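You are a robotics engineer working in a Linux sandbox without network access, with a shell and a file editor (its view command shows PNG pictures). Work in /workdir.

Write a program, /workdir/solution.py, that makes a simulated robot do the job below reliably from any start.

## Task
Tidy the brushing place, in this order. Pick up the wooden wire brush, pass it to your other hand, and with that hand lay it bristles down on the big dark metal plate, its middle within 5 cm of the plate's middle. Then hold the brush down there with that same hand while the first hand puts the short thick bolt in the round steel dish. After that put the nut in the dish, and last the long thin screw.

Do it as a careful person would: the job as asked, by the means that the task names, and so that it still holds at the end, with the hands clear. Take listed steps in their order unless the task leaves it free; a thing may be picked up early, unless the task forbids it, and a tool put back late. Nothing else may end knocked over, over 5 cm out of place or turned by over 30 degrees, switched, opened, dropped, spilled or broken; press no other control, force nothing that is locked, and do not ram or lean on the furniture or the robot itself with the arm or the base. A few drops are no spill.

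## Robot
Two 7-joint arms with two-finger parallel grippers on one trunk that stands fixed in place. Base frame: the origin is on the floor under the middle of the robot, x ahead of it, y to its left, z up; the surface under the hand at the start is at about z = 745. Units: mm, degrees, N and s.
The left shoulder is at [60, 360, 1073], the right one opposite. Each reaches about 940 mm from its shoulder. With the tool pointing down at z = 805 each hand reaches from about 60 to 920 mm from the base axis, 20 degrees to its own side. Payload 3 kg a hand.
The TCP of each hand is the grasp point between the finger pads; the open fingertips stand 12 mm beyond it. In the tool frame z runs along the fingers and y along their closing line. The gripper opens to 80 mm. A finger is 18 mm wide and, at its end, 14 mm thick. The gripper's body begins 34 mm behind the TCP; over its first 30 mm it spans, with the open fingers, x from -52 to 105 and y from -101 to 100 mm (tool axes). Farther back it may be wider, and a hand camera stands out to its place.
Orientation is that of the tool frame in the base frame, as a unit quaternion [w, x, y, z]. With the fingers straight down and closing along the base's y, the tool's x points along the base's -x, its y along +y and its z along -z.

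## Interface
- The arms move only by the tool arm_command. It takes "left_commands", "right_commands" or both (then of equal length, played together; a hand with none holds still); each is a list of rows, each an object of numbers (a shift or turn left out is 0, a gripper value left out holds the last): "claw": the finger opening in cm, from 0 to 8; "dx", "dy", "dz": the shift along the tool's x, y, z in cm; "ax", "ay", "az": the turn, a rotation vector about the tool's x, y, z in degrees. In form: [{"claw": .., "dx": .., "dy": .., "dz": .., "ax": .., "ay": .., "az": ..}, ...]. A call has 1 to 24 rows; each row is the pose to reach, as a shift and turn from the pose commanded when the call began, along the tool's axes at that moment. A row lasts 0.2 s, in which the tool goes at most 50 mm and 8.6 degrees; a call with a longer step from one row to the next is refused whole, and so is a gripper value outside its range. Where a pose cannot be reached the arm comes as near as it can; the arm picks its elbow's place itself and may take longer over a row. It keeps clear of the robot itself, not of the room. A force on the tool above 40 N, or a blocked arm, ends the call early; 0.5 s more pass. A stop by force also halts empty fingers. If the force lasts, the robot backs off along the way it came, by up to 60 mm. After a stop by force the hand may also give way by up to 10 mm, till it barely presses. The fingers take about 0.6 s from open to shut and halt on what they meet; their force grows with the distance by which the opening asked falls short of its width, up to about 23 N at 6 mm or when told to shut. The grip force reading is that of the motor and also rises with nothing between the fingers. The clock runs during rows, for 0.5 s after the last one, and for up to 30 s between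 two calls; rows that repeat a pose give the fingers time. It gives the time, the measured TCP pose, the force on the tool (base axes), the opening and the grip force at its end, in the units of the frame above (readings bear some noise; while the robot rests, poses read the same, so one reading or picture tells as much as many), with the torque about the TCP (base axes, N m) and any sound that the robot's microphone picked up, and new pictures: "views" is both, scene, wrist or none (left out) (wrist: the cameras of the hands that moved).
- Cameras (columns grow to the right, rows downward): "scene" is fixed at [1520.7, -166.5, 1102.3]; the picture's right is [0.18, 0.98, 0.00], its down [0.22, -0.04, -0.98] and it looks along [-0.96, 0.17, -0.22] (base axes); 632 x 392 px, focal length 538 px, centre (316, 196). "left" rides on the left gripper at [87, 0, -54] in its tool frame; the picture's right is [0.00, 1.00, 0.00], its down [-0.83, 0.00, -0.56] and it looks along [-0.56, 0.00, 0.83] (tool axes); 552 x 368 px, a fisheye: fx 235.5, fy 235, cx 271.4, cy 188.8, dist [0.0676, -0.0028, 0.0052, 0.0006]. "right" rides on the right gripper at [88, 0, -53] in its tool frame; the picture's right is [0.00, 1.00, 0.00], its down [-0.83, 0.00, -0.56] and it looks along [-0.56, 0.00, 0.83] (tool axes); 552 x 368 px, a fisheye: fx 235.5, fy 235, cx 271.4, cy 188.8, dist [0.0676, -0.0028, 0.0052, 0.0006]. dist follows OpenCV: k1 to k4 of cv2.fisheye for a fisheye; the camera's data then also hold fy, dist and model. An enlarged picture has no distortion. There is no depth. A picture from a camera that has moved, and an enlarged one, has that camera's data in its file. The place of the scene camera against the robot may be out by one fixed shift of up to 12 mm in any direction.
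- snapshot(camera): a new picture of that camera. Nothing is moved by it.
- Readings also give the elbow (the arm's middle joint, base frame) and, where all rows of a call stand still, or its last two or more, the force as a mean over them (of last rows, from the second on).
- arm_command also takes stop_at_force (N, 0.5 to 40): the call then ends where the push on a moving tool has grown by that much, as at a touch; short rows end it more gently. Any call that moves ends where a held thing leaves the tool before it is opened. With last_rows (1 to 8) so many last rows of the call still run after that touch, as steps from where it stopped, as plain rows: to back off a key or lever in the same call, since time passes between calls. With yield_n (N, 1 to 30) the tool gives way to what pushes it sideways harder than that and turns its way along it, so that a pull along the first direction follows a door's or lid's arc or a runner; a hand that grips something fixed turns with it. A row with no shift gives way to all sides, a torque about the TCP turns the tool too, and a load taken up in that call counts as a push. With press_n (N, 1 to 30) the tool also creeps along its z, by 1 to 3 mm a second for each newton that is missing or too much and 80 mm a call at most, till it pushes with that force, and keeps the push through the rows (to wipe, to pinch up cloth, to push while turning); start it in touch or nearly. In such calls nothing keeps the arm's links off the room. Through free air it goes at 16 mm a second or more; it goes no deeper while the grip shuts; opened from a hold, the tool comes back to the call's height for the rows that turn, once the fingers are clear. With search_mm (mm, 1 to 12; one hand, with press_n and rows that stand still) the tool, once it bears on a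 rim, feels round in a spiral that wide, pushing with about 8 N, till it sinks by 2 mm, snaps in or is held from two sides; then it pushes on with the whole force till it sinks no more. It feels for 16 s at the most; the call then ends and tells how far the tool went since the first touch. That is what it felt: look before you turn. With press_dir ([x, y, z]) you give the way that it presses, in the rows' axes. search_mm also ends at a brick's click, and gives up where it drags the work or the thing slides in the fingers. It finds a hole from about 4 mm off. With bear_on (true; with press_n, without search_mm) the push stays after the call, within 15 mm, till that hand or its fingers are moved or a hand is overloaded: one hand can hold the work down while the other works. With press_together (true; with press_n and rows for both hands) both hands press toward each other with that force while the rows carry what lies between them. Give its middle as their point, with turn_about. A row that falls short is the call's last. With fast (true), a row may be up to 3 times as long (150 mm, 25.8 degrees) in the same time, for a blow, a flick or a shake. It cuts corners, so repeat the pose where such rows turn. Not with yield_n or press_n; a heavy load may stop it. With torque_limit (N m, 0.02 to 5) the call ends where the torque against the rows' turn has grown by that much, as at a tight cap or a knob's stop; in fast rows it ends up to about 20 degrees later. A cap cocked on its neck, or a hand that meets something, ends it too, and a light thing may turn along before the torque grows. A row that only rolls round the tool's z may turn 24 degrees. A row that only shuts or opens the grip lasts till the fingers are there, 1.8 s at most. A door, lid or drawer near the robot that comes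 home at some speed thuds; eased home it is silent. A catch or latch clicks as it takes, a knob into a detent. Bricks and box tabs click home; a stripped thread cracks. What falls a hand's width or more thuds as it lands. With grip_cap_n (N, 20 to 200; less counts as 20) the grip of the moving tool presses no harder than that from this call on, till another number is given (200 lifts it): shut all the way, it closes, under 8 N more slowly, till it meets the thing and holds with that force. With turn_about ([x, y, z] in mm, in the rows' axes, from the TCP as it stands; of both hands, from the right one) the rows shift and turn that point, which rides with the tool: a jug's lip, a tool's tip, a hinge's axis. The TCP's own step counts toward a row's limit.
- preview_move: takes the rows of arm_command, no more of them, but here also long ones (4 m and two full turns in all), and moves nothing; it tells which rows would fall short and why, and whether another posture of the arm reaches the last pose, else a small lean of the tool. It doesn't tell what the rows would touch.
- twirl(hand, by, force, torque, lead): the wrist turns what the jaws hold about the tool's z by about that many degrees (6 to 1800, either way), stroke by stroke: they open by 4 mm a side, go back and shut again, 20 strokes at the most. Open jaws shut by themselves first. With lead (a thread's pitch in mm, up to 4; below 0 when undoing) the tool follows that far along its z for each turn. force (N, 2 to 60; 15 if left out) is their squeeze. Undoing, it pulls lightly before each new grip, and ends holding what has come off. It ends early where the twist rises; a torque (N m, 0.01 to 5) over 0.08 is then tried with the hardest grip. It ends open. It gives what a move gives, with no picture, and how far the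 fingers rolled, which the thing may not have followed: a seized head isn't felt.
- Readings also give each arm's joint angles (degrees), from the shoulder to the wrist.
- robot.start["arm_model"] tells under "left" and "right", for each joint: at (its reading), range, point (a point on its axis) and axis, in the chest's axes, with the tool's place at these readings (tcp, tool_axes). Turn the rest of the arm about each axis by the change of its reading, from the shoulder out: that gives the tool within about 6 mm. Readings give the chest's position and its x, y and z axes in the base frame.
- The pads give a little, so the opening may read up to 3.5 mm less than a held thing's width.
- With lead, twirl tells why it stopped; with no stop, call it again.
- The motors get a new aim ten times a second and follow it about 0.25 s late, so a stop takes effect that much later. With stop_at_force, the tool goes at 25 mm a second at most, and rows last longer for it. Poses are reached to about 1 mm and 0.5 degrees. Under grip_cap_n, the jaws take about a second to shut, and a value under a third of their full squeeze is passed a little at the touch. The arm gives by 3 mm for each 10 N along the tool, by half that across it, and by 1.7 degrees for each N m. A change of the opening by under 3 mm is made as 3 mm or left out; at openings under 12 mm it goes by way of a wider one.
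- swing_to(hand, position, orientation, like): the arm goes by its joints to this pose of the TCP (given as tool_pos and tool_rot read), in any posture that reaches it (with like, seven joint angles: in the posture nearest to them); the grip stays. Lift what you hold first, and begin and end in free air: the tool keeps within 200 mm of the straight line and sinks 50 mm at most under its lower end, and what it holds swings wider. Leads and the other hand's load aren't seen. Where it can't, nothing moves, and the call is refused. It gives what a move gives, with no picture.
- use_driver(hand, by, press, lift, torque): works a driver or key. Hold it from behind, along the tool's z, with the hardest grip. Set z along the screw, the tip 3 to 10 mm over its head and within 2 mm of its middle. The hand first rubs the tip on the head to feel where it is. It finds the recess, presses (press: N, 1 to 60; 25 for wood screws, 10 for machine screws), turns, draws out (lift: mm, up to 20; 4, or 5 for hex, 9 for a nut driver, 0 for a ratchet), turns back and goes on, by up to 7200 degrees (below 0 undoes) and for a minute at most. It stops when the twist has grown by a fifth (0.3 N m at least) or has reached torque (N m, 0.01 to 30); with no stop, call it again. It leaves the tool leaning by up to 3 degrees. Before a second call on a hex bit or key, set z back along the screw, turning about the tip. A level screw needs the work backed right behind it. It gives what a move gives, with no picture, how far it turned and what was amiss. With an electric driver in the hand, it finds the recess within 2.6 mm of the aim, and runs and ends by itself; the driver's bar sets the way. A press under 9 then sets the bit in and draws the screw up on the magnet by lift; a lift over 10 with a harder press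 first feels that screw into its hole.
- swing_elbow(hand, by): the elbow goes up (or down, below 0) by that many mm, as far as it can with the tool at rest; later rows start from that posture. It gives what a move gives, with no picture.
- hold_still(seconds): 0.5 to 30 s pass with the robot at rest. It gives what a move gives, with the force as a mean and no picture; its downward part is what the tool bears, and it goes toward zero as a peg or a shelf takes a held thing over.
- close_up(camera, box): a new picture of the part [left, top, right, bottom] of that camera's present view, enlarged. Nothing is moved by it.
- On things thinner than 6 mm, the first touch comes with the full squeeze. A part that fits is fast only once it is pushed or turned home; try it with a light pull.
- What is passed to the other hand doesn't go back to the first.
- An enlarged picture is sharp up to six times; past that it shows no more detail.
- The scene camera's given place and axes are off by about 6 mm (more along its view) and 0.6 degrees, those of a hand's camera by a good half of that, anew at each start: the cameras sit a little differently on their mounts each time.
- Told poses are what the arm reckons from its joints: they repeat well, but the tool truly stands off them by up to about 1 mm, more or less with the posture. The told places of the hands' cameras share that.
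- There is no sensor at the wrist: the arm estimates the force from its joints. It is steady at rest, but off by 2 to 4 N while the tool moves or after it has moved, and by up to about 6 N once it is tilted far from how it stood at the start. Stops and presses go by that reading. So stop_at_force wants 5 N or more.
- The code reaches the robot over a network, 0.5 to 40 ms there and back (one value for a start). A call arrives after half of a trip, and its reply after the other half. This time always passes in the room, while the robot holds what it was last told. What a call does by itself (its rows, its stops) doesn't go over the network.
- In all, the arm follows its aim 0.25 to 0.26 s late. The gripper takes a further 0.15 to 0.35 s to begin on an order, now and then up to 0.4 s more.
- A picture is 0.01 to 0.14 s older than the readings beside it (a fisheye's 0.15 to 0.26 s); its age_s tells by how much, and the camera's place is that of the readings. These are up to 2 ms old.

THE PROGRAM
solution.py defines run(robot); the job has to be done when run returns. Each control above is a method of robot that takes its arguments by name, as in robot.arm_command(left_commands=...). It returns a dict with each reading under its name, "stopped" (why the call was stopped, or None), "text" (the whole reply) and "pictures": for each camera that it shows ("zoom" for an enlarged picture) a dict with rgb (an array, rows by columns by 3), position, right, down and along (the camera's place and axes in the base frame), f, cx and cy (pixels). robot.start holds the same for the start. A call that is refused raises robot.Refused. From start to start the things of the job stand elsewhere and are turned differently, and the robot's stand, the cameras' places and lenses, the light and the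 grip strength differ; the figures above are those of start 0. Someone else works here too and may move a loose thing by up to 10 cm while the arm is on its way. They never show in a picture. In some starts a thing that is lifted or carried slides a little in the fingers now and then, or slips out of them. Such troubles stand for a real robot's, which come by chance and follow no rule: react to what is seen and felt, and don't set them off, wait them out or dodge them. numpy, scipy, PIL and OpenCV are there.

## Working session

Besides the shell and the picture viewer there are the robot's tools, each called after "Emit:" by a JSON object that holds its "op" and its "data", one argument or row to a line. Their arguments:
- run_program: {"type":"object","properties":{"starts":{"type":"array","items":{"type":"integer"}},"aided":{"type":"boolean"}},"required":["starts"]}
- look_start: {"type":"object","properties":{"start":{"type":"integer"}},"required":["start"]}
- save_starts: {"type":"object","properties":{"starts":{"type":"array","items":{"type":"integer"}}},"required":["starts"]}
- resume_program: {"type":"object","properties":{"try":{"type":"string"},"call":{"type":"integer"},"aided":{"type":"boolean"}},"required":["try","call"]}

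Start 0 reads:
t: 0.0
left_tool_pos: [582.8, 149.2, 1014.9]
left_tool_rot: [0.0, 0.001, 1.0, 0.0]
left_wrist_force: [0.0, 0.0, 0.0]
left_wrist_torque: [0.0, 0.0, 0.0]
left_grip_width: 79.9
left_grasp_force: 0.0
left_joint angles: [17.9, 6.1, 4.2, 119.5, -0.6, 54.4, 22.3]
left_elbow: [167.8, 319.1, 1378.0]
right_tool_pos: [608.4, -255.2, 1006.6]
right_tool_rot: [0.0, 0.0, 1.0, 0.001]
right_wrist_force: [0.0, 0.0, 0.0]
right_wrist_torque: [0.0, 0.0, 0.0]
right_grip_width: 79.9
right_grasp_force: 0.0
right_joint angles: [6.1, 5.8, 4.8, 121.2, -0.5, 52.9, 11.2]
right_elbow: [171.8, -341.1, 1379.0]
chest position: [0.1, 0.1, 1073.0]
chest axes: [[1.0, -0.0002, 0.0], [0.0002, 1.0, 0.0], [0.0, 0.0, 1.0]]
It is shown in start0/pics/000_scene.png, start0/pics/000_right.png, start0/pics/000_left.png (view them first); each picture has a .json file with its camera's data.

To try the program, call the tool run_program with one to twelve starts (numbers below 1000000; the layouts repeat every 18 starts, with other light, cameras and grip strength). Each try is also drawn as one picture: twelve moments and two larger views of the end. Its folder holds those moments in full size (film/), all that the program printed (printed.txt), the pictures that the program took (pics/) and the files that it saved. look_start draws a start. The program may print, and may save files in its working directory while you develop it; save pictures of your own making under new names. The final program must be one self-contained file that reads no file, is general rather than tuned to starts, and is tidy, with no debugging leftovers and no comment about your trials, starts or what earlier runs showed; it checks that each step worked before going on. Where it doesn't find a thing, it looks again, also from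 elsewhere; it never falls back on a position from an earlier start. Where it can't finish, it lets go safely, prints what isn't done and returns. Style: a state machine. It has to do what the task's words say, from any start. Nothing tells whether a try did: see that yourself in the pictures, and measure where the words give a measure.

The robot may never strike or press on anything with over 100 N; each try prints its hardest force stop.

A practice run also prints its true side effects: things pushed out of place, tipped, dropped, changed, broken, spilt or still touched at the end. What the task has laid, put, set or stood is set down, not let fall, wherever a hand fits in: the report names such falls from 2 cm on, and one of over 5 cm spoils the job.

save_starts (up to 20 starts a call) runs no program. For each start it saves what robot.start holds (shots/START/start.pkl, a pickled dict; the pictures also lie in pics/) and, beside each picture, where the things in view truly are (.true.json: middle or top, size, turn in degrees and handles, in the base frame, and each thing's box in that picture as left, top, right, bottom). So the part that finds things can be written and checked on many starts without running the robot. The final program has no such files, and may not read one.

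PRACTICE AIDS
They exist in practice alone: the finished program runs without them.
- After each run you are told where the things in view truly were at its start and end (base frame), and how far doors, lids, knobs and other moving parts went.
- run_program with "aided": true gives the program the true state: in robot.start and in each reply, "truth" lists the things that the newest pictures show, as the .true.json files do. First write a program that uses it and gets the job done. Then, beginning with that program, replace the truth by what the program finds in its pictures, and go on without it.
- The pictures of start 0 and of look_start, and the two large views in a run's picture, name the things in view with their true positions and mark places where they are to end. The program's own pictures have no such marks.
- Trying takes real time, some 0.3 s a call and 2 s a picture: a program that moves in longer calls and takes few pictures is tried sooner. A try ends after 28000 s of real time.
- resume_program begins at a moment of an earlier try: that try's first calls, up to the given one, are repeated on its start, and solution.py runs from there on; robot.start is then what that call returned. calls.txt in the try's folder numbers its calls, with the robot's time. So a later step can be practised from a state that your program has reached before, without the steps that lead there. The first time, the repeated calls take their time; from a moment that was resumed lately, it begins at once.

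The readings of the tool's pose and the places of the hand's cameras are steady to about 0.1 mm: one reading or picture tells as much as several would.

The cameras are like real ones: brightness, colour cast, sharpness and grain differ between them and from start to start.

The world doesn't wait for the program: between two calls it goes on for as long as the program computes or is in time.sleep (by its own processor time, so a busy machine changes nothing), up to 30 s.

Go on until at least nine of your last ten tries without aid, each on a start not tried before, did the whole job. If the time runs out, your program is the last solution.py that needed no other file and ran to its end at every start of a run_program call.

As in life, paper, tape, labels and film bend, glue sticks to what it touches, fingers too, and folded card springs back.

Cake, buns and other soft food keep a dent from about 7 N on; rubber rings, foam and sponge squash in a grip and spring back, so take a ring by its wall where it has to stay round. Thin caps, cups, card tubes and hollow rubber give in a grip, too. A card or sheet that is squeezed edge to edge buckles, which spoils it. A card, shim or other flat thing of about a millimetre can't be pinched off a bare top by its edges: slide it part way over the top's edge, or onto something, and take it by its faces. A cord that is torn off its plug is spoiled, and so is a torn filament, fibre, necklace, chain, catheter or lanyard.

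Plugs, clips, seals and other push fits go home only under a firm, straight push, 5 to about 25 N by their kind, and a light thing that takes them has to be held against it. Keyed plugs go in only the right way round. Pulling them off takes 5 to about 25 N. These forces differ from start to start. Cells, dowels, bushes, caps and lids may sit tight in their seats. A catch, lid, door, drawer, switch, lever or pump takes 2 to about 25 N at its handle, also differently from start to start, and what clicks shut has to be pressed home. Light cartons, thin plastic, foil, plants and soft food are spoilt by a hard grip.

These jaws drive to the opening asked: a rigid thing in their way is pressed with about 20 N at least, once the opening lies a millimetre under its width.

```bash
cd /workdir; ls -laR . | head -50; cat start0/pics/*.json; nproc; free -g; python3 -c "import cv2, numpy, scipy; print(cv2.__version__, numpy.__version__, scipy.__version__)"; pip list 2>/dev/null
```

```text
.:
total 16
drwxr-xr-x  4 agent agent 4096 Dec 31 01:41 .
drwxr-xr-x 22 root  root  4096 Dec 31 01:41 ..
drwxr-xr-x  2 agent agent 4096 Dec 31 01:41 pics
drwxr-xr-x  3 agent agent 4096 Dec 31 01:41 start0

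./pics:
total 8
drwxr-xr-x 2 agent agent 4096 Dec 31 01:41 .
drwxr-xr-x 4 agent agent 4096 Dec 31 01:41 ..

./start0:
total 12
drwxr-xr-x 3 agent agent 4096 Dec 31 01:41 .
drwxr-xr-x 4 agent agent 4096 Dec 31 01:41 ..
drwxr-xr-x 2 agent agent 4096 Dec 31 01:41 pics

./start0/pics:
total 844
drwxr-xr-x 2 agent agent   4096 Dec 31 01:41 .
drwxr-xr-x 3 agent agent   4096 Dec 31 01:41 ..
-rw-r--r-- 1 agent agent    270 Jan  1  1970 000_left.json
-rw-r--r-- 1 agent agent 220843 Jan  1  1970 000_left.png
-rw-r--r-- 1 agent agent    270 Jan  1  1970 000_right.json
-rw-r--r-- 1 agent agent 299610 Jan  1  1970 000_right.png
-rw-r--r-- 1 agent agent    197 Jan  1  1970 000_scene.json
-rw-r--r-- 1 agent agent 319460 Jan  1  1970 000_scene.png
{"position": [496.0, 149.0, 1067.8], "right": [0.0018, 1.0, 0.0007], "down": [0.8268, -0.0019, 0.5625], "along": [0.5625, -0.0004, -0.8268], "f": 235.5, "cx": 271.4, "cy": 188.8, "fy": 235.0, "dist": [0.0676, -0.0028, 0.0052, 0.0006], "model": "fisheye", "age_s": 0.204}{"position": [521.4, -254.1, 1058.4], "right": [0.0012, 1.0, 0.0019], "down": [0.8266, -0.0021, 0.5628], "along": [0.5628, 0.0009, -0.8266], "f": 235.5, "cx": 271.4, "cy": 188.8, "fy": 235.0, "dist": [0.0676, -0.0028, 0.0052, 0.0006], "model": "fisheye", "age_s": 0.208}{"position": [1520.7, -166.5, 1102.3], "right": [0.1776, 0.9841, 0.0], "down": [0.2179, -0.0393, -0.9752], "along": [-0.9597, 0.1732, -0.2215], "f": 538.5, "cx": 316.0, "cy": 196.0, "age_s": 0.084}2
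               total        used        free      shared  buff/cache   available
Mem:               3           0           3           0           0           3
Swap:              0           0           0
4.12.0 2.3.5 1.16.1
```

View /workdir/start0/pics/000_scene.png

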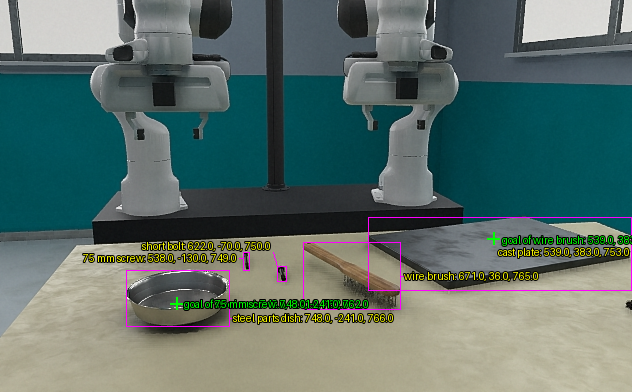

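View /workdir/start0/pics/000_left.png

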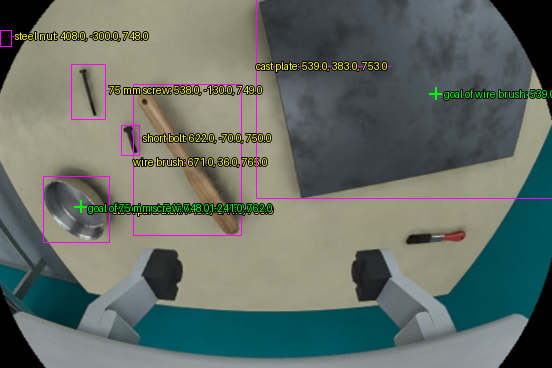

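View /workdir/start0/pics/000_right.png

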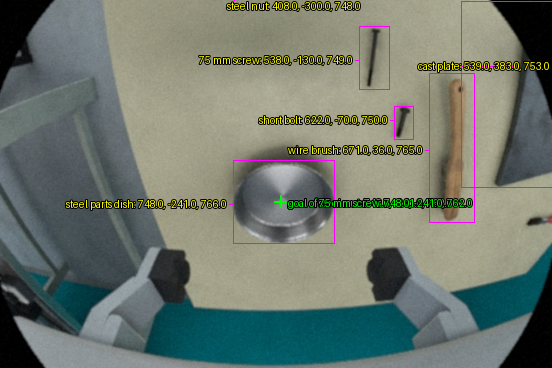

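Emit:
{"op": "save_starts", "data": {
  "starts": [0,1,2,3,4,5,6,7,8,9,10,11,12,13,14,15,16,17]
}}

```text
shots/0: start.pkl, pics/000_scene.true.json, pics/000_right.true.json, pics/000_left.true.json
shots/1: start.pkl, pics/000_scene.true.json, pics/000_right.true.json, pics/000_left.true.json
shots/2: start.pkl, pics/000_scene.true.json, pics/000_right.true.json, pics/000_left.true.json
shots/3: start.pkl, pics/000_scene.true.json, pics/000_right.true.json, pics/000_left.true.json
shots/4: start.pkl, pics/000_scene.true.json, pics/000_right.true.json, pics/000_left.true.json
shots/5: start.pkl, pics/000_scene.true.json, pics/000_right.true.json, pics/000_left.true.json
shots/6: start.pkl, pics/000_scene.true.json, pics/000_right.true.json, pics/000_left.true.json
shots/7: start.pkl, pics/000_scene.true.json, pics/000_right.true.json, pics/000_left.true.json
shots/8: start.pkl, pics/000_scene.true.json, pics/000_right.true.json, pics/000_left.true.json
shots/9: start.pkl, pics/000_scene.true.json, pics/000_right.true.json, pics/000_left.true.json
shots/10: start.pkl, pics/000_scene.true.json, pics/000_right.true.json, pics/000_left.true.json
shots/11: start.pkl, pics/000_scene.true.json, pics/000_right.true.json, pics/000_left.true.json
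shots/12: start.pkl, pics/000_scene.true.json, pics/000_right.true.json, pics/000_left.true.json
shots/13: start.pkl, pics/000_scene.true.json, pics/000_right.true.json, pics/000_left.true.json
shots/14: start.pkl, pics/000_scene.true.json, pics/000_right.true.json, pics/000_left.true.json
shots/15: start.pkl, pics/000_scene.true.json, pics/000_right.true.json, pics/000_left.true.json
shots/16: start.pkl, pics/000_scene.true.json, pics/000_right.true.json, pics/000_left.true.json
shots/17: start.pkl, pics/000_scene.true.json, pics/000_right.true.json, pics/000_left.true.json
```

```bash
cd /workdir; ls shots/0 shots/0/pics; cat shots/0/pics/*.true.json; python3 -c "
import pickle
d=pickle.load(open('shots/0/start.pkl','rb'))
for k,v in d.items():
    if k=='pictures':
        for c,p in v.items(): print(c,{a:(b if a!='rgb' else (b.shape,b.dtype)) for a,b in p.items()})
    else: print(k,':',v)
"
```

```text
shots/0:
pics
start.pkl

shots/0/pics:
000_left.json
000_left.png
000_left.true.json
000_right.json
000_right.png
000_right.true.json
000_scene.json
000_scene.png
000_scene.true.json
{"time_s": 0.0, "things": [{"name": "wire brush", "centre": [671.0, 36.0, 765.0], "size": [266.0, 30.0, 40.0], "yaw": 22.0, "tilt": 0, "foot_top_z": [745.0, 785.0], "handles": [[601.0, 7.0, 778.0]], "box": [133, 84, 241, 235]}, {"name": "cast plate", "centre": [539.0, 383.0, 753.0], "size": [440.0, 290.0, 16.0], "yaw": 103.0, "tilt": 0, "foot_top_z": [745.0, 761.0], "box": [256, -70, 564, 198]}, {"name": "short bolt", "centre": [622.0, -70.0, 750.0], "size": [15.0, 13.0, 45.0], "yaw": -90.0, "tilt": 94, "foot_top_z": [742.0, 758.0], "box": [121, 125, 139, 155]}, {"name": "steel parts dish", "centre": [748.0, -241.0, 766.0], "size": [150.0, 146.0, 42.0], "yaw": 138.0, "tilt": 0, "foot_top_z":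 [745.0, 787.0], "box": [43, 176, 109, 242]}, {"name": "steel nut", "centre": [408.0, -300.0, 748.0], "size": [15.0, 13.0, 6.0], "yaw": 65.0, "tilt": 0, "foot_top_z": [745.0, 751.0], "box": [0, 30, 11, 46]}, {"name": "75 mm screw", "centre": [538.0, -130.0, 749.0], "size": [11.0, 10.0, 75.0], "yaw": -90.0, "tilt": 92, "foot_top_z": [743.0, 755.0], "box": [71, 64, 105, 119]}]}{"time_s": 0.0, "things": [{"name": "wire brush", "centre": [671.0, 36.0, 765.0], "size": [266.0, 30.0, 40.0], "yaw": 22.0, "tilt": 0, "foot_top_z": [745.0, 785.0], "handles": [[601.0, 7.0, 778.0]], "box": [429, 73, 474, 222]}, {"name": "cast plate", "centre": [539.0, 383.0, 753.0], "size": [440.0, 290.0, 16.0], "yaw": 103.0, "tilt": 0, "foot_top_z": [745.0, 761.0], "box": [461, 1, 564, 187]}, {"name": "short bolt", "centre": [622.0, -70.0, 750.0], "size": [15.0, 13.0, 45.0], "yaw": -90.0, "tilt": 94, "foot_top_z": [742.0, 758.0], "box": [394, 106, 413, 139]}, {"name": "steel parts dish", "centre": [748.0, -241.0, 766.0], "size": [150.0, 146.0, 42.0], "yaw": 138.0, "tilt": 0, "foot_top_z": [745.0, 787.0], "box": [233, 160, 334, 243]}, {"name": "steel nut", "centre": [408.0, -300.0, 748.0], "size": [15.0, 13.0, 6.0], "yaw": 65.0, "tilt": 0, "foot_top_z": [745.0, 751.0], "box": [227, -60, 242, -46]}, {"name": "75 mm screw", "centre": [538.0, -130.0, 749.0], "size": [11.0, 10.0, 75.0], "yaw": -90.0, "tilt": 92, "foot_top_z": [743.0, 755.0], "box": [359, 26, 389, 89]}]}{"time_s": 0.0, "things": [{"name": "wire brush", "centre": [671.0, 36.0, 765.0], "size": [266.0, 30.0, 40.0], "yaw": 22.0, "tilt": 0, "foot_top_z": [745.0, 785.0], "handles": [[601.0, 7.0, 778.0]], "box": [303, 242, 400, 309]}, {"name": "cast plate", "centre": [539.0, 383.0, 753.0], "size": [440.0, 290.0, 16.0], "yaw": 103.0, "tilt": 0, "foot_top_z":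 [745.0, 761.0], "box": [368, 217, 631, 290]}, {"name": "short bolt", "centre": [622.0, -70.0, 750.0], "size": [15.0, 13.0, 45.0], "yaw": -90.0, "tilt": 94, "foot_top_z": [742.0, 758.0], "box": [277, 266, 286, 281]}, {"name": "steel parts dish", "centre": [748.0, -241.0, 766.0], "size": [150.0, 146.0, 42.0], "yaw": 138.0, "tilt": 0, "foot_top_z": [745.0, 787.0], "box": [126, 270, 229, 326]}, {"name": "steel nut", "centre": [408.0, -300.0, 748.0], "size": [15.0, 13.0, 6.0], "yaw": 65.0, "tilt": 0, "foot_top_z": [745.0, 751.0]}, {"name": "75 mm screw", "centre": [538.0, -130.0, 749.0], "size": [11.0, 10.0, 75.0], "yaw": -90.0, "tilt": 92, "foot_top_z": [743.0, 755.0], "box": [243, 252, 249, 270]}]}stopped : None
text : t: 0.0
left_tool_pos: [582.8, 149.2, 1014.9]
left_tool_rot: [0.0, 0.001, 1.0, 0.0]
left_wrist_force: [0.0, 0.0, 0.0]
left_wrist_torque: [0.0, 0.0, 0.0]
left_grip_width: 79.9
left_grasp_force: 0.0
left_joint angles: [17.9, 6.1, 4.2, 119.5, -0.6, 54.4, 22.3]
left_elbow: [167.8, 319.1, 1378.0]
right_tool_pos: [608.4, -255.2, 1006.6]
right_tool_rot: [0.0, 0.0, 1.0, 0.001]
right_wrist_force: [0.0, 0.0, 0.0]
right_wrist_torque: [0.0, 0.0, 0.0]
right_grip_width: 79.9
right_grasp_force: 0.0
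right_joint angles: [6.1, 5.8, 4.8, 121.2, -0.5, 52.9, 11.2]
right_elbow: [171.8, -341.1, 1379.0]
chest position: [0.1, 0.1, 1073.0]
chest axes: [[1.0, -0.0002, 0.0], [0.0002, 1.0, 0.0], [0.0, 0.0, 1.0]]
t : 0.0
left_tool_pos : [582.8, 149.2, 1014.9]
left_tool_rot : [0.0, 0.001, 1.0, 0.0]
left_wrist_force : [0.0, 0.0, 0.0]
left_wrist_torque : [0.0, 0.0, 0.0]
left_grip_width : 79.9
left_grasp_force : 0.0
left_joint angles : [17.9, 6.1, 4.2, 119.5, -0.6, 54.4, 22.3]
left_elbow : [167.8, 319.1, 1378.0]
right_tool_pos : [608.4, -255.2, 1006.6]
right_tool_rot : [0.0, 0.0, 1.0, 0.001]
right_wrist_force : [0.0, 0.0, 0.0]
right_wrist_torque : [0.0, 0.0, 0.0]
right_grip_width : 79.9
right_grasp_force : 0.0
right_joint angles : [6.1, 5.8, 4.8, 121.2, -0.5, 52.9, 11.2]
right_elbow : [171.8, -341.1, 1379.0]
chest position : [0.1, 0.1, 1073.0]
chest axes : [[1.0, -0.0002, 0.0], [0.0002, 1.0, 0.0], [0.0, 0.0, 1.0]]
scene {'position': array([1520.7, -166.5, 1102.3]), 'right': array([0.1776, 0.9841, 0.    ]), 'down': array([ 0.2179, -0.0393, -0.9752]), 'along': array([-0.9597,  0.1732, -0.2215]), 'f': 538.5, 'cx': 316.0, 'cy': 196.0, 'age_s': 0.084, 'rgb': ((392, 632, 3), dtype('uint8'))}
right {'position': array([ 521.4, -254.1, 1058.4]), 'right': array([0.0012, 1.    , 0.0019]), 'down': array([ 0.8266, -0.0021,  0.5628]), 'along': array([ 0.5628,  0.0009, -0.8266]), 'f': 235.5, 'cx': 271.4, 'cy': 188.8, 'fy': 235.0, 'dist': array([ 0.0676, -0.0028,  0.0052,  0.0006]), 'model': 'fisheye', 'age_s': 0.208, 'rgb': ((368, 552, 3), dtype('uint8'))}
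left {'position': array([ 496. ,  149. , 1067.8]), 'right': array([1.8e-03, 1.0e+00, 7.0e-04]), 'down': array([ 0.8268, -0.0019,  0.5625]), 'along': array([ 5.625e-01, -4.000e-04, -8.268e-01]), 'f': 235.5, 'cx': 271.4, 'cy': 188.8, 'fy': 235.0, 'dist': array([ 0.0676, -0.0028,  0.0052,  0.0006]), 'model': 'fisheye', 'age_s': 0.204, 'rgb': ((368, 552, 3), dtype('uint8'))}
arm_model : {'left': {'at': [17.89, 6.1, 4.16, 119.55, -0.59, 54.39, 22.33], 'range': [[-164.0, 164.0], [-99.0, 99.0], [-164.0, 164.0], [6.0, 174.0], [-164.0, 164.0], [-33.0, 179.0], [-209.0, 119.0]], 'point': [[60.0, 360.0, 0.0], [60.0, 360.0, 0.0], [92.0, 349.7, 314.2], [168.0, 318.9, 305.5], [501.4, 182.7, 148.8], [501.4, 182.7, 148.8], [582.8, 149.2, 41.8]], 'axis': [[0.0, 0.0, -1.0], [0.3072, 0.9516, 0.0], [-0.1011, 0.0326, -0.9943], [0.375, 0.927, -0.0077], [-0.7518, 0.309, 0.5826], [0.3806, 0.9247, 0.0007], [0.0001, -0.0008, 1.0]], 'slides': [False, False, False, False, False, False, False], 'tcp': [582.8, 149.3, -58.2], 'tool_axes': [[-1.0, 0.0007, 0.0001], [0.0007, 1.0, 0.0008], [-0.0001, 0.0008, -1.0]]}, 'right': {'at': [6.07, 5.83, 4.83, 121.23, -0.48, 52.92, 11.18], 'range': [[-164.0, 164.0], [-99.0, 99.0], [-164.0, 164.0], [6.0, 174.0], [-164.0, 164.0], [-33.0, 179.0], [-209.0, 119.0]], 'point': [[60.0, -360.0, 0.0], [60.0, -360.0, 0.0], [91.9, -356.6, 314.4], [172.5, -341.0, 306.0], [522.0, -272.4, 140.6], [522.0, -272.4, 140.6], [608.4, -255.2, 33.7]], 'axis': [[0.0, 0.0, 1.0], [-0.1057, 0.9944, 0.0], [0.1009, 0.0107, 0.9948], [-0.1887, 0.982, 0.0086], [0.7829, 0.1557, -0.6023], [-0.1937, 0.9811, 0.0019], [0.0004, 0.002, -1.0]], 'slides': [False, False, False, False, False, False, False], 'tcp': [608.4, -255.0, -66.3], 'tool_axes': [[-1.0, 0.0002, -0.0004], [0.0002, 1.0, 0.002], [0.0004, 0.002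, -1.0]]}}
```

```bash
cd /workdir; cat > summ.py <<'E'
import json,glob,pickle,sys
from PIL import Image, ImageDraw
for s in range(18):
    th={}
    for c in ['scene','left','right']:
        for t in json.load(open(f'shots/{s}/pics/000_{c}.true.json'))['things']:
            th[t['name']]=t
    d=pickle.load(open(f'shots/{s}/start.pkl','rb'))
    print('---',s,d['left_tool_pos'],d['right_tool_pos'],d['chest position'],d['pictures']['scene']['position'],d['pictures']['scene']['f'])
    for n,t in sorted(th.items()): print('  ',n,t['centre'],t['size'],t['yaw'],t['tilt'],t['foot_top_z'],t.get('handles',''))
for g in range(0,18,3):
    W=Image.new('RGB',(632+552*2,392*3))
    for i in range(3):
        s=g+i
        W.paste(Image.open(f'shots/{s}/pics/000_scene.png'),(0,392*i))
        W.paste(Image.open(f'shots/{s}/pics/000_right.png'),(632,392*i))
        W.paste(Image.open(f'shots/{s}/pics/000_left.png'),(632+552,392*i))
    W.save(f'/tmp/m{g}.png')
E
python3 summ.py
```

```text
--- 0 [582.8, 149.2, 1014.9] [608.4, -255.2, 1006.6] [0.1, 0.1, 1073.0] [1520.7 -166.5 1102.3] 538.5
   75 mm screw [538.0, -130.0, 749.0] [11.0, 10.0, 75.0] -90.0 92 [743.0, 755.0] 
   cast plate [539.0, 383.0, 753.0] [440.0, 290.0, 16.0] 103.0 0 [745.0, 761.0] 
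   short bolt [622.0, -70.0, 750.0] [15.0, 13.0, 45.0] -90.0 94 [742.0, 758.0] 
   steel nut [408.0, -300.0, 748.0] [15.0, 13.0, 6.0] 65.0 0 [745.0, 751.0] 
   steel parts dish [748.0, -241.0, 766.0] [150.0, 146.0, 42.0] 138.0 0 [745.0, 787.0] 
   wire brush [671.0, 36.0, 765.0] [266.0, 30.0, 40.0] 22.0 0 [745.0, 785.0] [[601.0, 7.0, 778.0]]
--- 1 [409.8, 31.2, 1101.0] [396.7, -346.2, 1038.8] [0.1, -0.0, 1073.2] [ 827.2  989.5 1119.7] 538.5
   75 mm screw [538.0, -280.0, 749.0] [11.0, 10.0, 75.0] -90.0 92 [743.0, 755.0] 
   cast plate [545.0, 257.0, 753.0] [440.0, 290.0, 16.0] 73.0 0 [745.0, 761.0] 
   short bolt [622.0, -220.0, 750.0] [15.0, 13.0, 45.0] -90.0 94 [742.0, 758.0] 
   steel parts dish [761.0, -492.0, 766.0] [150.0, 146.0, 42.0] 24.0 0 [745.0, 787.0] 
   wire brush [851.0, -149.0, 765.0] [266.0, 30.0, 40.0] -124.0 0 [745.0, 785.0] [[893.0, -86.0, 778.0]]
--- 2 [481.9, 58.0, 1004.2] [447.3, -316.6, 1071.5] [-0.0, 0.1, 1073.0] [ 922.6 -838.9 1080.1] 523.1
   75 mm screw [538.0, -230.0, 749.0] [11.0, 10.0, 75.0] -90.0 92 [743.0, 755.0] 
   cast plate [523.0, 215.0, 753.0] [440.0, 290.0, 16.0] 76.0 0 [745.0, 761.0] 
   short bolt [622.0, -170.0, 750.0] [15.0, 13.0, 45.0] -90.0 94 [742.0, 758.0] 
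   steel nut [417.0, -296.0, 748.0] [15.0, 13.0, 6.0] -95.0 0 [745.0, 751.0] 
   steel parts dish [907.0, -194.0, 766.0] [150.0, 146.0, 42.0] 112.0 0 [745.0, 787.0] 
   wire brush [657.0, -95.0, 765.0] [266.0, 30.0, 40.0] -168.0 0 [745.0, 785.0] [[731.0, -79.0, 778.0]]
--- 3 [640.3, 116.8, 1101.7] [512.8, -367.3, 1015.4] [0.0, -0.1, 1073.1] [1815.6  481.6 1126.6] 538.5
   75 mm screw [488.0, -230.0, 749.0] [11.0, 10.0, 75.0] -90.0 92 [743.0, 755.0] 
   cast plate [534.0, 224.0, 753.0] [440.0, 290.0, 16.0] -101.0 0 [745.0, 761.0] 
   short bolt [572.0, -170.0, 750.0] [15.0, 13.0, 45.0] -90.0 94 [742.0, 758.0] 
   steel nut [392.0, -86.0, 748.0] [15.0, 13.0, 6.0] 83.0 0 [745.0, 751.0] 
   steel parts dish [592.0, -410.0, 766.0] [150.0, 146.0, 42.0] -15.0 0 [745.0, 787.0] 
   wire brush [789.0, -88.0, 765.0] [266.0, 30.0, 40.0] -171.0 0 [745.0, 785.0] [[864.0, -76.0, 778.0]]
--- 4 [622.5, 173.4, 1069.9] [433.7, -352.4, 1029.8] [0.2, 0.1, 1072.9] [1468.5  429.7 1264.7] 523.4
   75 mm screw [538.0, -280.0, 749.0] [11.0, 10.0, 75.0] -90.0 92 [743.0, 755.0] 
   cast plate [557.0, 252.0, 753.0] [440.0, 290.0, 16.0] 21.0 0 [745.0, 761.0] 
   grease brush [850.0, 380.0, 753.0] [165.0, 30.0, 16.0] -90.0 0 [745.0, 761.0] [[850.0, 429.0, 753.0]]
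   short bolt [622.0, -220.0, 750.0] [15.0, 13.0, 45.0] -90.0 94 [742.0, 758.0] 
   steel nut [480.0, -144.0, 748.0] [15.0, 13.0, 6.0] -157.0 0 [745.0, 751.0] 
   steel parts dish [839.0, -267.0, 766.0] [150.0, 146.0, 42.0] -68.0 0 [745.0, 787.0] 
   wire brush [845.0, -71.0, 765.0] [266.0, 30.0, 40.0] 4.0 0 [745.0, 785.0] [[769.0, -77.0, 778.0]]
--- 5 [598.7, 133.7, 1054.7] [564.0, -369.5, 1004.7] [0.0, 0.2, 1073.1] [1612.8   17.7 1177.4] 510.1
   75 mm screw [538.0, -180.0, 749.0] [11.0, 10.0, 75.0] -90.0 92 [743.0, 755.0] 
   cast plate [566.0, 348.0, 753.0] [440.0, 290.0, 16.0] 98.0 0 [745.0, 761.0] 
   short bolt [622.0, -120.0, 750.0] [15.0, 13.0, 45.0] -90.0 94 [742.0, 758.0] 
   steel nut [570.0, -130.0, 748.0] [15.0, 13.0, 6.0] -179.0 0 [745.0, 751.0] 
   steel parts dish [809.0, -319.0, 766.0] [150.0, 146.0, 42.0] 45.0 0 [745.0, 787.0] 
   wire brush [737.0, 35.0, 765.0] [266.0, 30.0, 40.0] 5.0 0 [745.0, 785.0] [[661.0, 29.0, 778.0]]
--- 6 [541.3, 110.3, 1026.4] [471.4, -424.6, 1006.8] [-0.1, 0.1, 1073.1] [1459.5 -663.1 1137.2] 538.5
   75 mm screw [538.0, -280.0, 749.0] [11.0, 10.0, 75.0] -90.0 92 [743.0, 755.0] 
   cast plate [634.0, 298.0, 753.0] [440.0, 290.0, 16.0] -91.0 0 [745.0, 761.0] 
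   short bolt [622.0, -220.0, 750.0] [15.0, 13.0, 45.0] -90.0 94 [742.0, 758.0] 
   steel nut [493.0, -153.0, 748.0] [15.0, 13.0, 6.0] 119.0 0 [745.0, 751.0] 
   steel parts dish [766.0, -480.0, 766.0] [150.0, 146.0, 42.0] 48.0 0 [745.0, 787.0] 
   wire brush [884.0, -202.0, 765.0] [266.0, 30.0, 40.0] -165.0 0 [745.0, 785.0] [[957.0, -183.0, 778.0]]
--- 7 [482.4, 50.8, 1040.8] [419.3, -467.3, 1104.5] [-0.1, 0.0, 1073.0] [  865.4 -1049.7  1128.8] 504.4
   75 mm screw [538.0, -280.0, 749.0] [11.0, 10.0, 75.0] -90.0 92 [743.0, 755.0] 
   cast plate [518.0, 208.0, 753.0] [440.0, 290.0, 16.0] 88.0 0 [745.0, 761.0] 
   short bolt [622.0, -220.0, 750.0] [15.0, 13.0, 45.0] -90.0 94 [742.0, 758.0] 
   steel nut [619.0, -418.0, 748.0] [15.0, 13.0, 6.0] 169.0 0 [745.0, 751.0] 
   steel parts dish [862.0, -460.0, 766.0] [150.0, 146.0, 42.0] -169.0 0 [745.0, 787.0] 
   wire brush [569.0, -154.0, 765.0] [266.0, 30.0, 40.0] -10.0 0 [745.0, 785.0] [[494.0, -140.0, 778.0]]
--- 8 [667.8, 121.8, 1060.0] [492.4, -330.0, 1023.2] [-0.2, -0.1, 1073.0] [1468.4 -582.6 1088.9] 537.2
   75 mm screw [588.0, -180.0, 749.0] [11.0, 10.0, 75.0] -90.0 92 [743.0, 755.0] 
   cast plate [875.0, 187.0, 753.0] [440.0, 290.0, 16.0] 180.0 0 [745.0, 761.0] 
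   short bolt [672.0, -120.0, 750.0] [15.0, 13.0, 45.0] -90.0 94 [742.0, 758.0] 
   steel nut [494.0, -144.0, 748.0] [15.0, 13.0, 6.0] 67.0 0 [745.0, 751.0] 
   steel parts dish [814.0, -398.0, 766.0] [150.0, 146.0, 42.0] -60.0 0 [745.0, 787.0] 
   wire brush [583.0, -40.0, 765.0] [266.0, 30.0, 40.0] -11.0 0 [745.0, 785.0] [[508.0, -26.0, 778.0]]
--- 9 [528.6, 159.5, 1089.5] [510.6, -411.9, 1008.0] [-0.1, 0.1, 1073.1] [1379.6 -527.  1078.6] 538.5
   75 mm screw [538.0, -230.0, 749.0] [11.0, 10.0, 75.0] -90.0 92 [743.0, 755.0] 
   cast plate [556.0, 297.0, 753.0] [440.0, 290.0, 16.0] 55.0 0 [745.0, 761.0] 
   short bolt [622.0, -170.0, 750.0] [15.0, 13.0, 45.0] -90.0 94 [742.0, 758.0] 
   steel nut [446.0, -162.0, 748.0] [15.0, 13.0, 6.0] -61.0 0 [745.0, 751.0] 
   steel parts dish [705.0, -378.0, 766.0] [150.0, 146.0, 42.0] -109.0 0 [745.0, 787.0] 
   wire brush [650.0, -70.0, 765.0] [266.0, 30.0, 40.0] 0.0 0 [745.0, 785.0] [[574.0, -70.0, 778.0]]
--- 10 [625.3, 126.4, 1085.8] [537.2, -384.9, 1069.2] [-0.1, 0.1, 1073.2] [1471.  -494.6 1302.6] 538.5
   75 mm screw [588.0, -230.0, 749.0] [11.0, 10.0, 75.0] -90.0 92 [743.0, 755.0] 
   cast plate [620.0, 314.0, 753.0] [440.0, 290.0, 16.0] -59.0 0 [745.0, 761.0] 
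   short bolt [672.0, -170.0, 750.0] [15.0, 13.0, 45.0] -90.0 94 [742.0, 758.0] 
   steel nut [442.0, -377.0, 748.0] [15.0, 13.0, 6.0] 84.0 0 [745.0, 751.0] 
   steel parts dish [790.0, -379.0, 766.0] [150.0, 146.0, 42.0] -30.0 0 [745.0, 787.0] 
   wire brush [838.0, -39.0, 765.0] [266.0, 30.0, 40.0] -14.0 0 [745.0, 785.0] [[764.0, -21.0, 778.0]]
--- 11 [533.6, 24.3, 1022.9] [408.6, -453.3, 1108.0] [0.0, -0.0, 1073.1] [  201.3 -1058.8  1262.3] 489.0
   75 mm screw [488.0, -280.0, 749.0] [11.0, 10.0, 75.0] -90.0 92 [743.0, 755.0] 
   cast plate [492.0, 292.0, 753.0] [440.0, 290.0, 16.0] 90.0 0 [745.0, 761.0] 
   short bolt [572.0, -220.0, 750.0] [15.0, 13.0, 45.0] -90.0 94 [742.0, 758.0] 
   steel nut [373.0, -269.0, 748.0] [15.0, 13.0, 6.0] 63.0 0 [745.0, 751.0] 
   steel parts dish [821.0, -500.0, 766.0] [150.0, 146.0, 42.0] 20.0 0 [745.0, 787.0] 
   wire brush [413.0, -135.0, 765.0] [266.0, 30.0, 40.0] -141.0 0 [745.0, 785.0] [[472.0, -87.0, 778.0]]
--- 12 [527.5, 107.8, 1078.9] [481.2, -369.5, 1088.5] [0.0, -0.1, 1072.9] [1154.4 -722.6 1101.2] 480.0
   75 mm screw [488.0, -230.0, 749.0] [11.0, 10.0, 75.0] -90.0 92 [743.0, 755.0] 
   cast plate [633.0, 146.0, 753.0] [440.0, 290.0, 16.0] 3.0 0 [745.0, 761.0] 
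   short bolt [572.0, -170.0, 750.0] [15.0, 13.0, 45.0] -90.0 94 [742.0, 758.0] 
   steel nut [589.0, -310.0, 748.0] [15.0, 13.0, 6.0] 4.0 0 [745.0, 751.0] 
   steel parts dish [777.0, -299.0, 766.0] [150.0, 146.0, 42.0] 165.0 0 [745.0, 787.0] 
   wire brush [600.0, -70.0, 765.0] [266.0, 30.0, 40.0] 0.0 0 [745.0, 785.0] [[524.0, -70.0, 778.0]]
--- 13 [642.0, 158.0, 1048.5] [559.6, -305.5, 1088.9] [0.1, -0.0, 1073.0] [1362.5 -636.5 1120.7] 535.0
   75 mm screw [538.0, -180.0, 749.0] [11.0, 10.0, 75.0] -90.0 92 [743.0, 755.0] 
   cast plate [560.0, 368.0, 753.0] [440.0, 290.0, 16.0] 105.0 0 [745.0, 761.0] 
   short bolt [622.0, -120.0, 750.0] [15.0, 13.0, 45.0] -90.0 94 [742.0, 758.0] 
   steel nut [449.0, -385.0, 748.0] [15.0, 13.0, 6.0] 102.0 0 [745.0, 751.0] 
   steel parts dish [806.0, -327.0, 766.0] [150.0, 146.0, 42.0] 158.0 0 [745.0, 787.0] 
   wire brush [859.0, -50.0, 765.0] [266.0, 30.0, 40.0] 174.0 0 [745.0, 785.0] [[935.0, -58.0, 778.0]]
--- 14 [581.8, 18.8, 1060.2] [506.5, -393.9, 1019.5] [-0.0, 0.1, 1073.2] [1676.   733.1 1398.3] 538.5
   75 mm screw [588.0, -230.0, 749.0] [11.0, 10.0, 75.0] -90.0 92 [743.0, 755.0] 
   cast plate [615.0, 298.0, 753.0] [440.0, 290.0, 16.0] -120.0 0 [745.0, 761.0] 
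   short bolt [672.0, -170.0, 750.0] [15.0, 13.0, 45.0] -90.0 94 [742.0, 758.0] 
   steel nut [540.0, -431.0, 748.0] [15.0, 13.0, 6.0] 94.0 0 [745.0, 751.0] 
   steel parts dish [673.0, -406.0, 766.0] [150.0, 146.0, 42.0] 103.0 0 [745.0, 787.0] 
   wire brush [626.0, -87.0, 765.0] [266.0, 30.0, 40.0] 166.0 0 [745.0, 785.0] [[700.0, -106.0, 778.0]]
--- 15 [555.9, 216.6, 1093.0] [513.5, -260.0, 1023.4] [-0.1, -0.1, 1073.0] [1536.2 -397.3 1206.8] 538.5
   75 mm screw [588.0, -180.0, 749.0] [11.0, 10.0, 75.0] -90.0 92 [743.0, 755.0] 
   cast plate [667.0, 263.0, 753.0] [440.0, 290.0, 16.0] -75.0 0 [745.0, 761.0] 
   short bolt [672.0, -120.0, 750.0] [15.0, 13.0, 45.0] -90.0 94 [742.0, 758.0] 
   steel nut [737.0, -82.0, 748.0] [15.0, 13.0, 6.0] 34.0 0 [745.0, 751.0] 
   steel parts dish [845.0, -366.0, 766.0] [150.0, 146.0, 42.0] 27.0 0 [745.0, 787.0] 
   wire brush [700.0, -20.0, 765.0] [266.0, 30.0, 40.0] 0.0 0 [745.0, 785.0] [[624.0, -20.0, 778.0]]
--- 16 [525.4, 4.7, 1066.2] [472.4, -350.2, 1060.3] [0.2, 0.3, 1072.8] [1025.2 -974.6 1219.9] 455.8
   75 mm screw [588.0, -280.0, 749.0] [11.0, 10.0, 75.0] -90.0 92 [743.0, 755.0] 
   cast plate [633.0, 192.0, 753.0] [440.0, 290.0, 16.0] -6.0 0 [745.0, 761.0] 
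   short bolt [672.0, -220.0, 750.0] [15.0, 13.0, 45.0] -90.0 94 [742.0, 758.0] 
   steel nut [453.0, -277.0, 748.0] [15.0, 13.0, 6.0] -139.0 0 [745.0, 751.0] 
   steel parts dish [835.0, -450.0, 766.0] [150.0, 146.0, 42.0] -54.0 0 [745.0, 787.0] 
   wire brush [565.0, -101.0, 765.0] [266.0, 30.0, 40.0] -159.0 0 [745.0, 785.0] [[636.0, -73.0, 778.0]]
--- 17 [626.4, 48.0, 1061.9] [418.3, -379.0, 1026.1] [0.0, 0.1, 1073.1] [1399.3 -399.5 1306.2] 538.5
   75 mm screw [538.0, -280.0, 749.0] [11.0, 10.0, 75.0] -90.0 92 [743.0, 755.0] 
   cast plate [504.0, 215.0, 753.0] [440.0, 290.0, 16.0] -100.0 0 [745.0, 761.0] 
   short bolt [622.0, -220.0, 750.0] [15.0, 13.0, 45.0] -90.0 94 [742.0, 758.0] 
   steel nut [709.0, -458.0, 748.0] [15.0, 13.0, 6.0] 29.0 0 [745.0, 751.0] 
   steel parts dish [800.0, -226.0, 766.0] [150.0, 146.0, 42.0] -169.0 0 [745.0, 787.0] 
   wire brush [550.0, -100.0, 765.0] [266.0, 30.0, 40.0] -1.0 0 [745.0, 785.0] [[474.0, -98.0, 778.0]]
```

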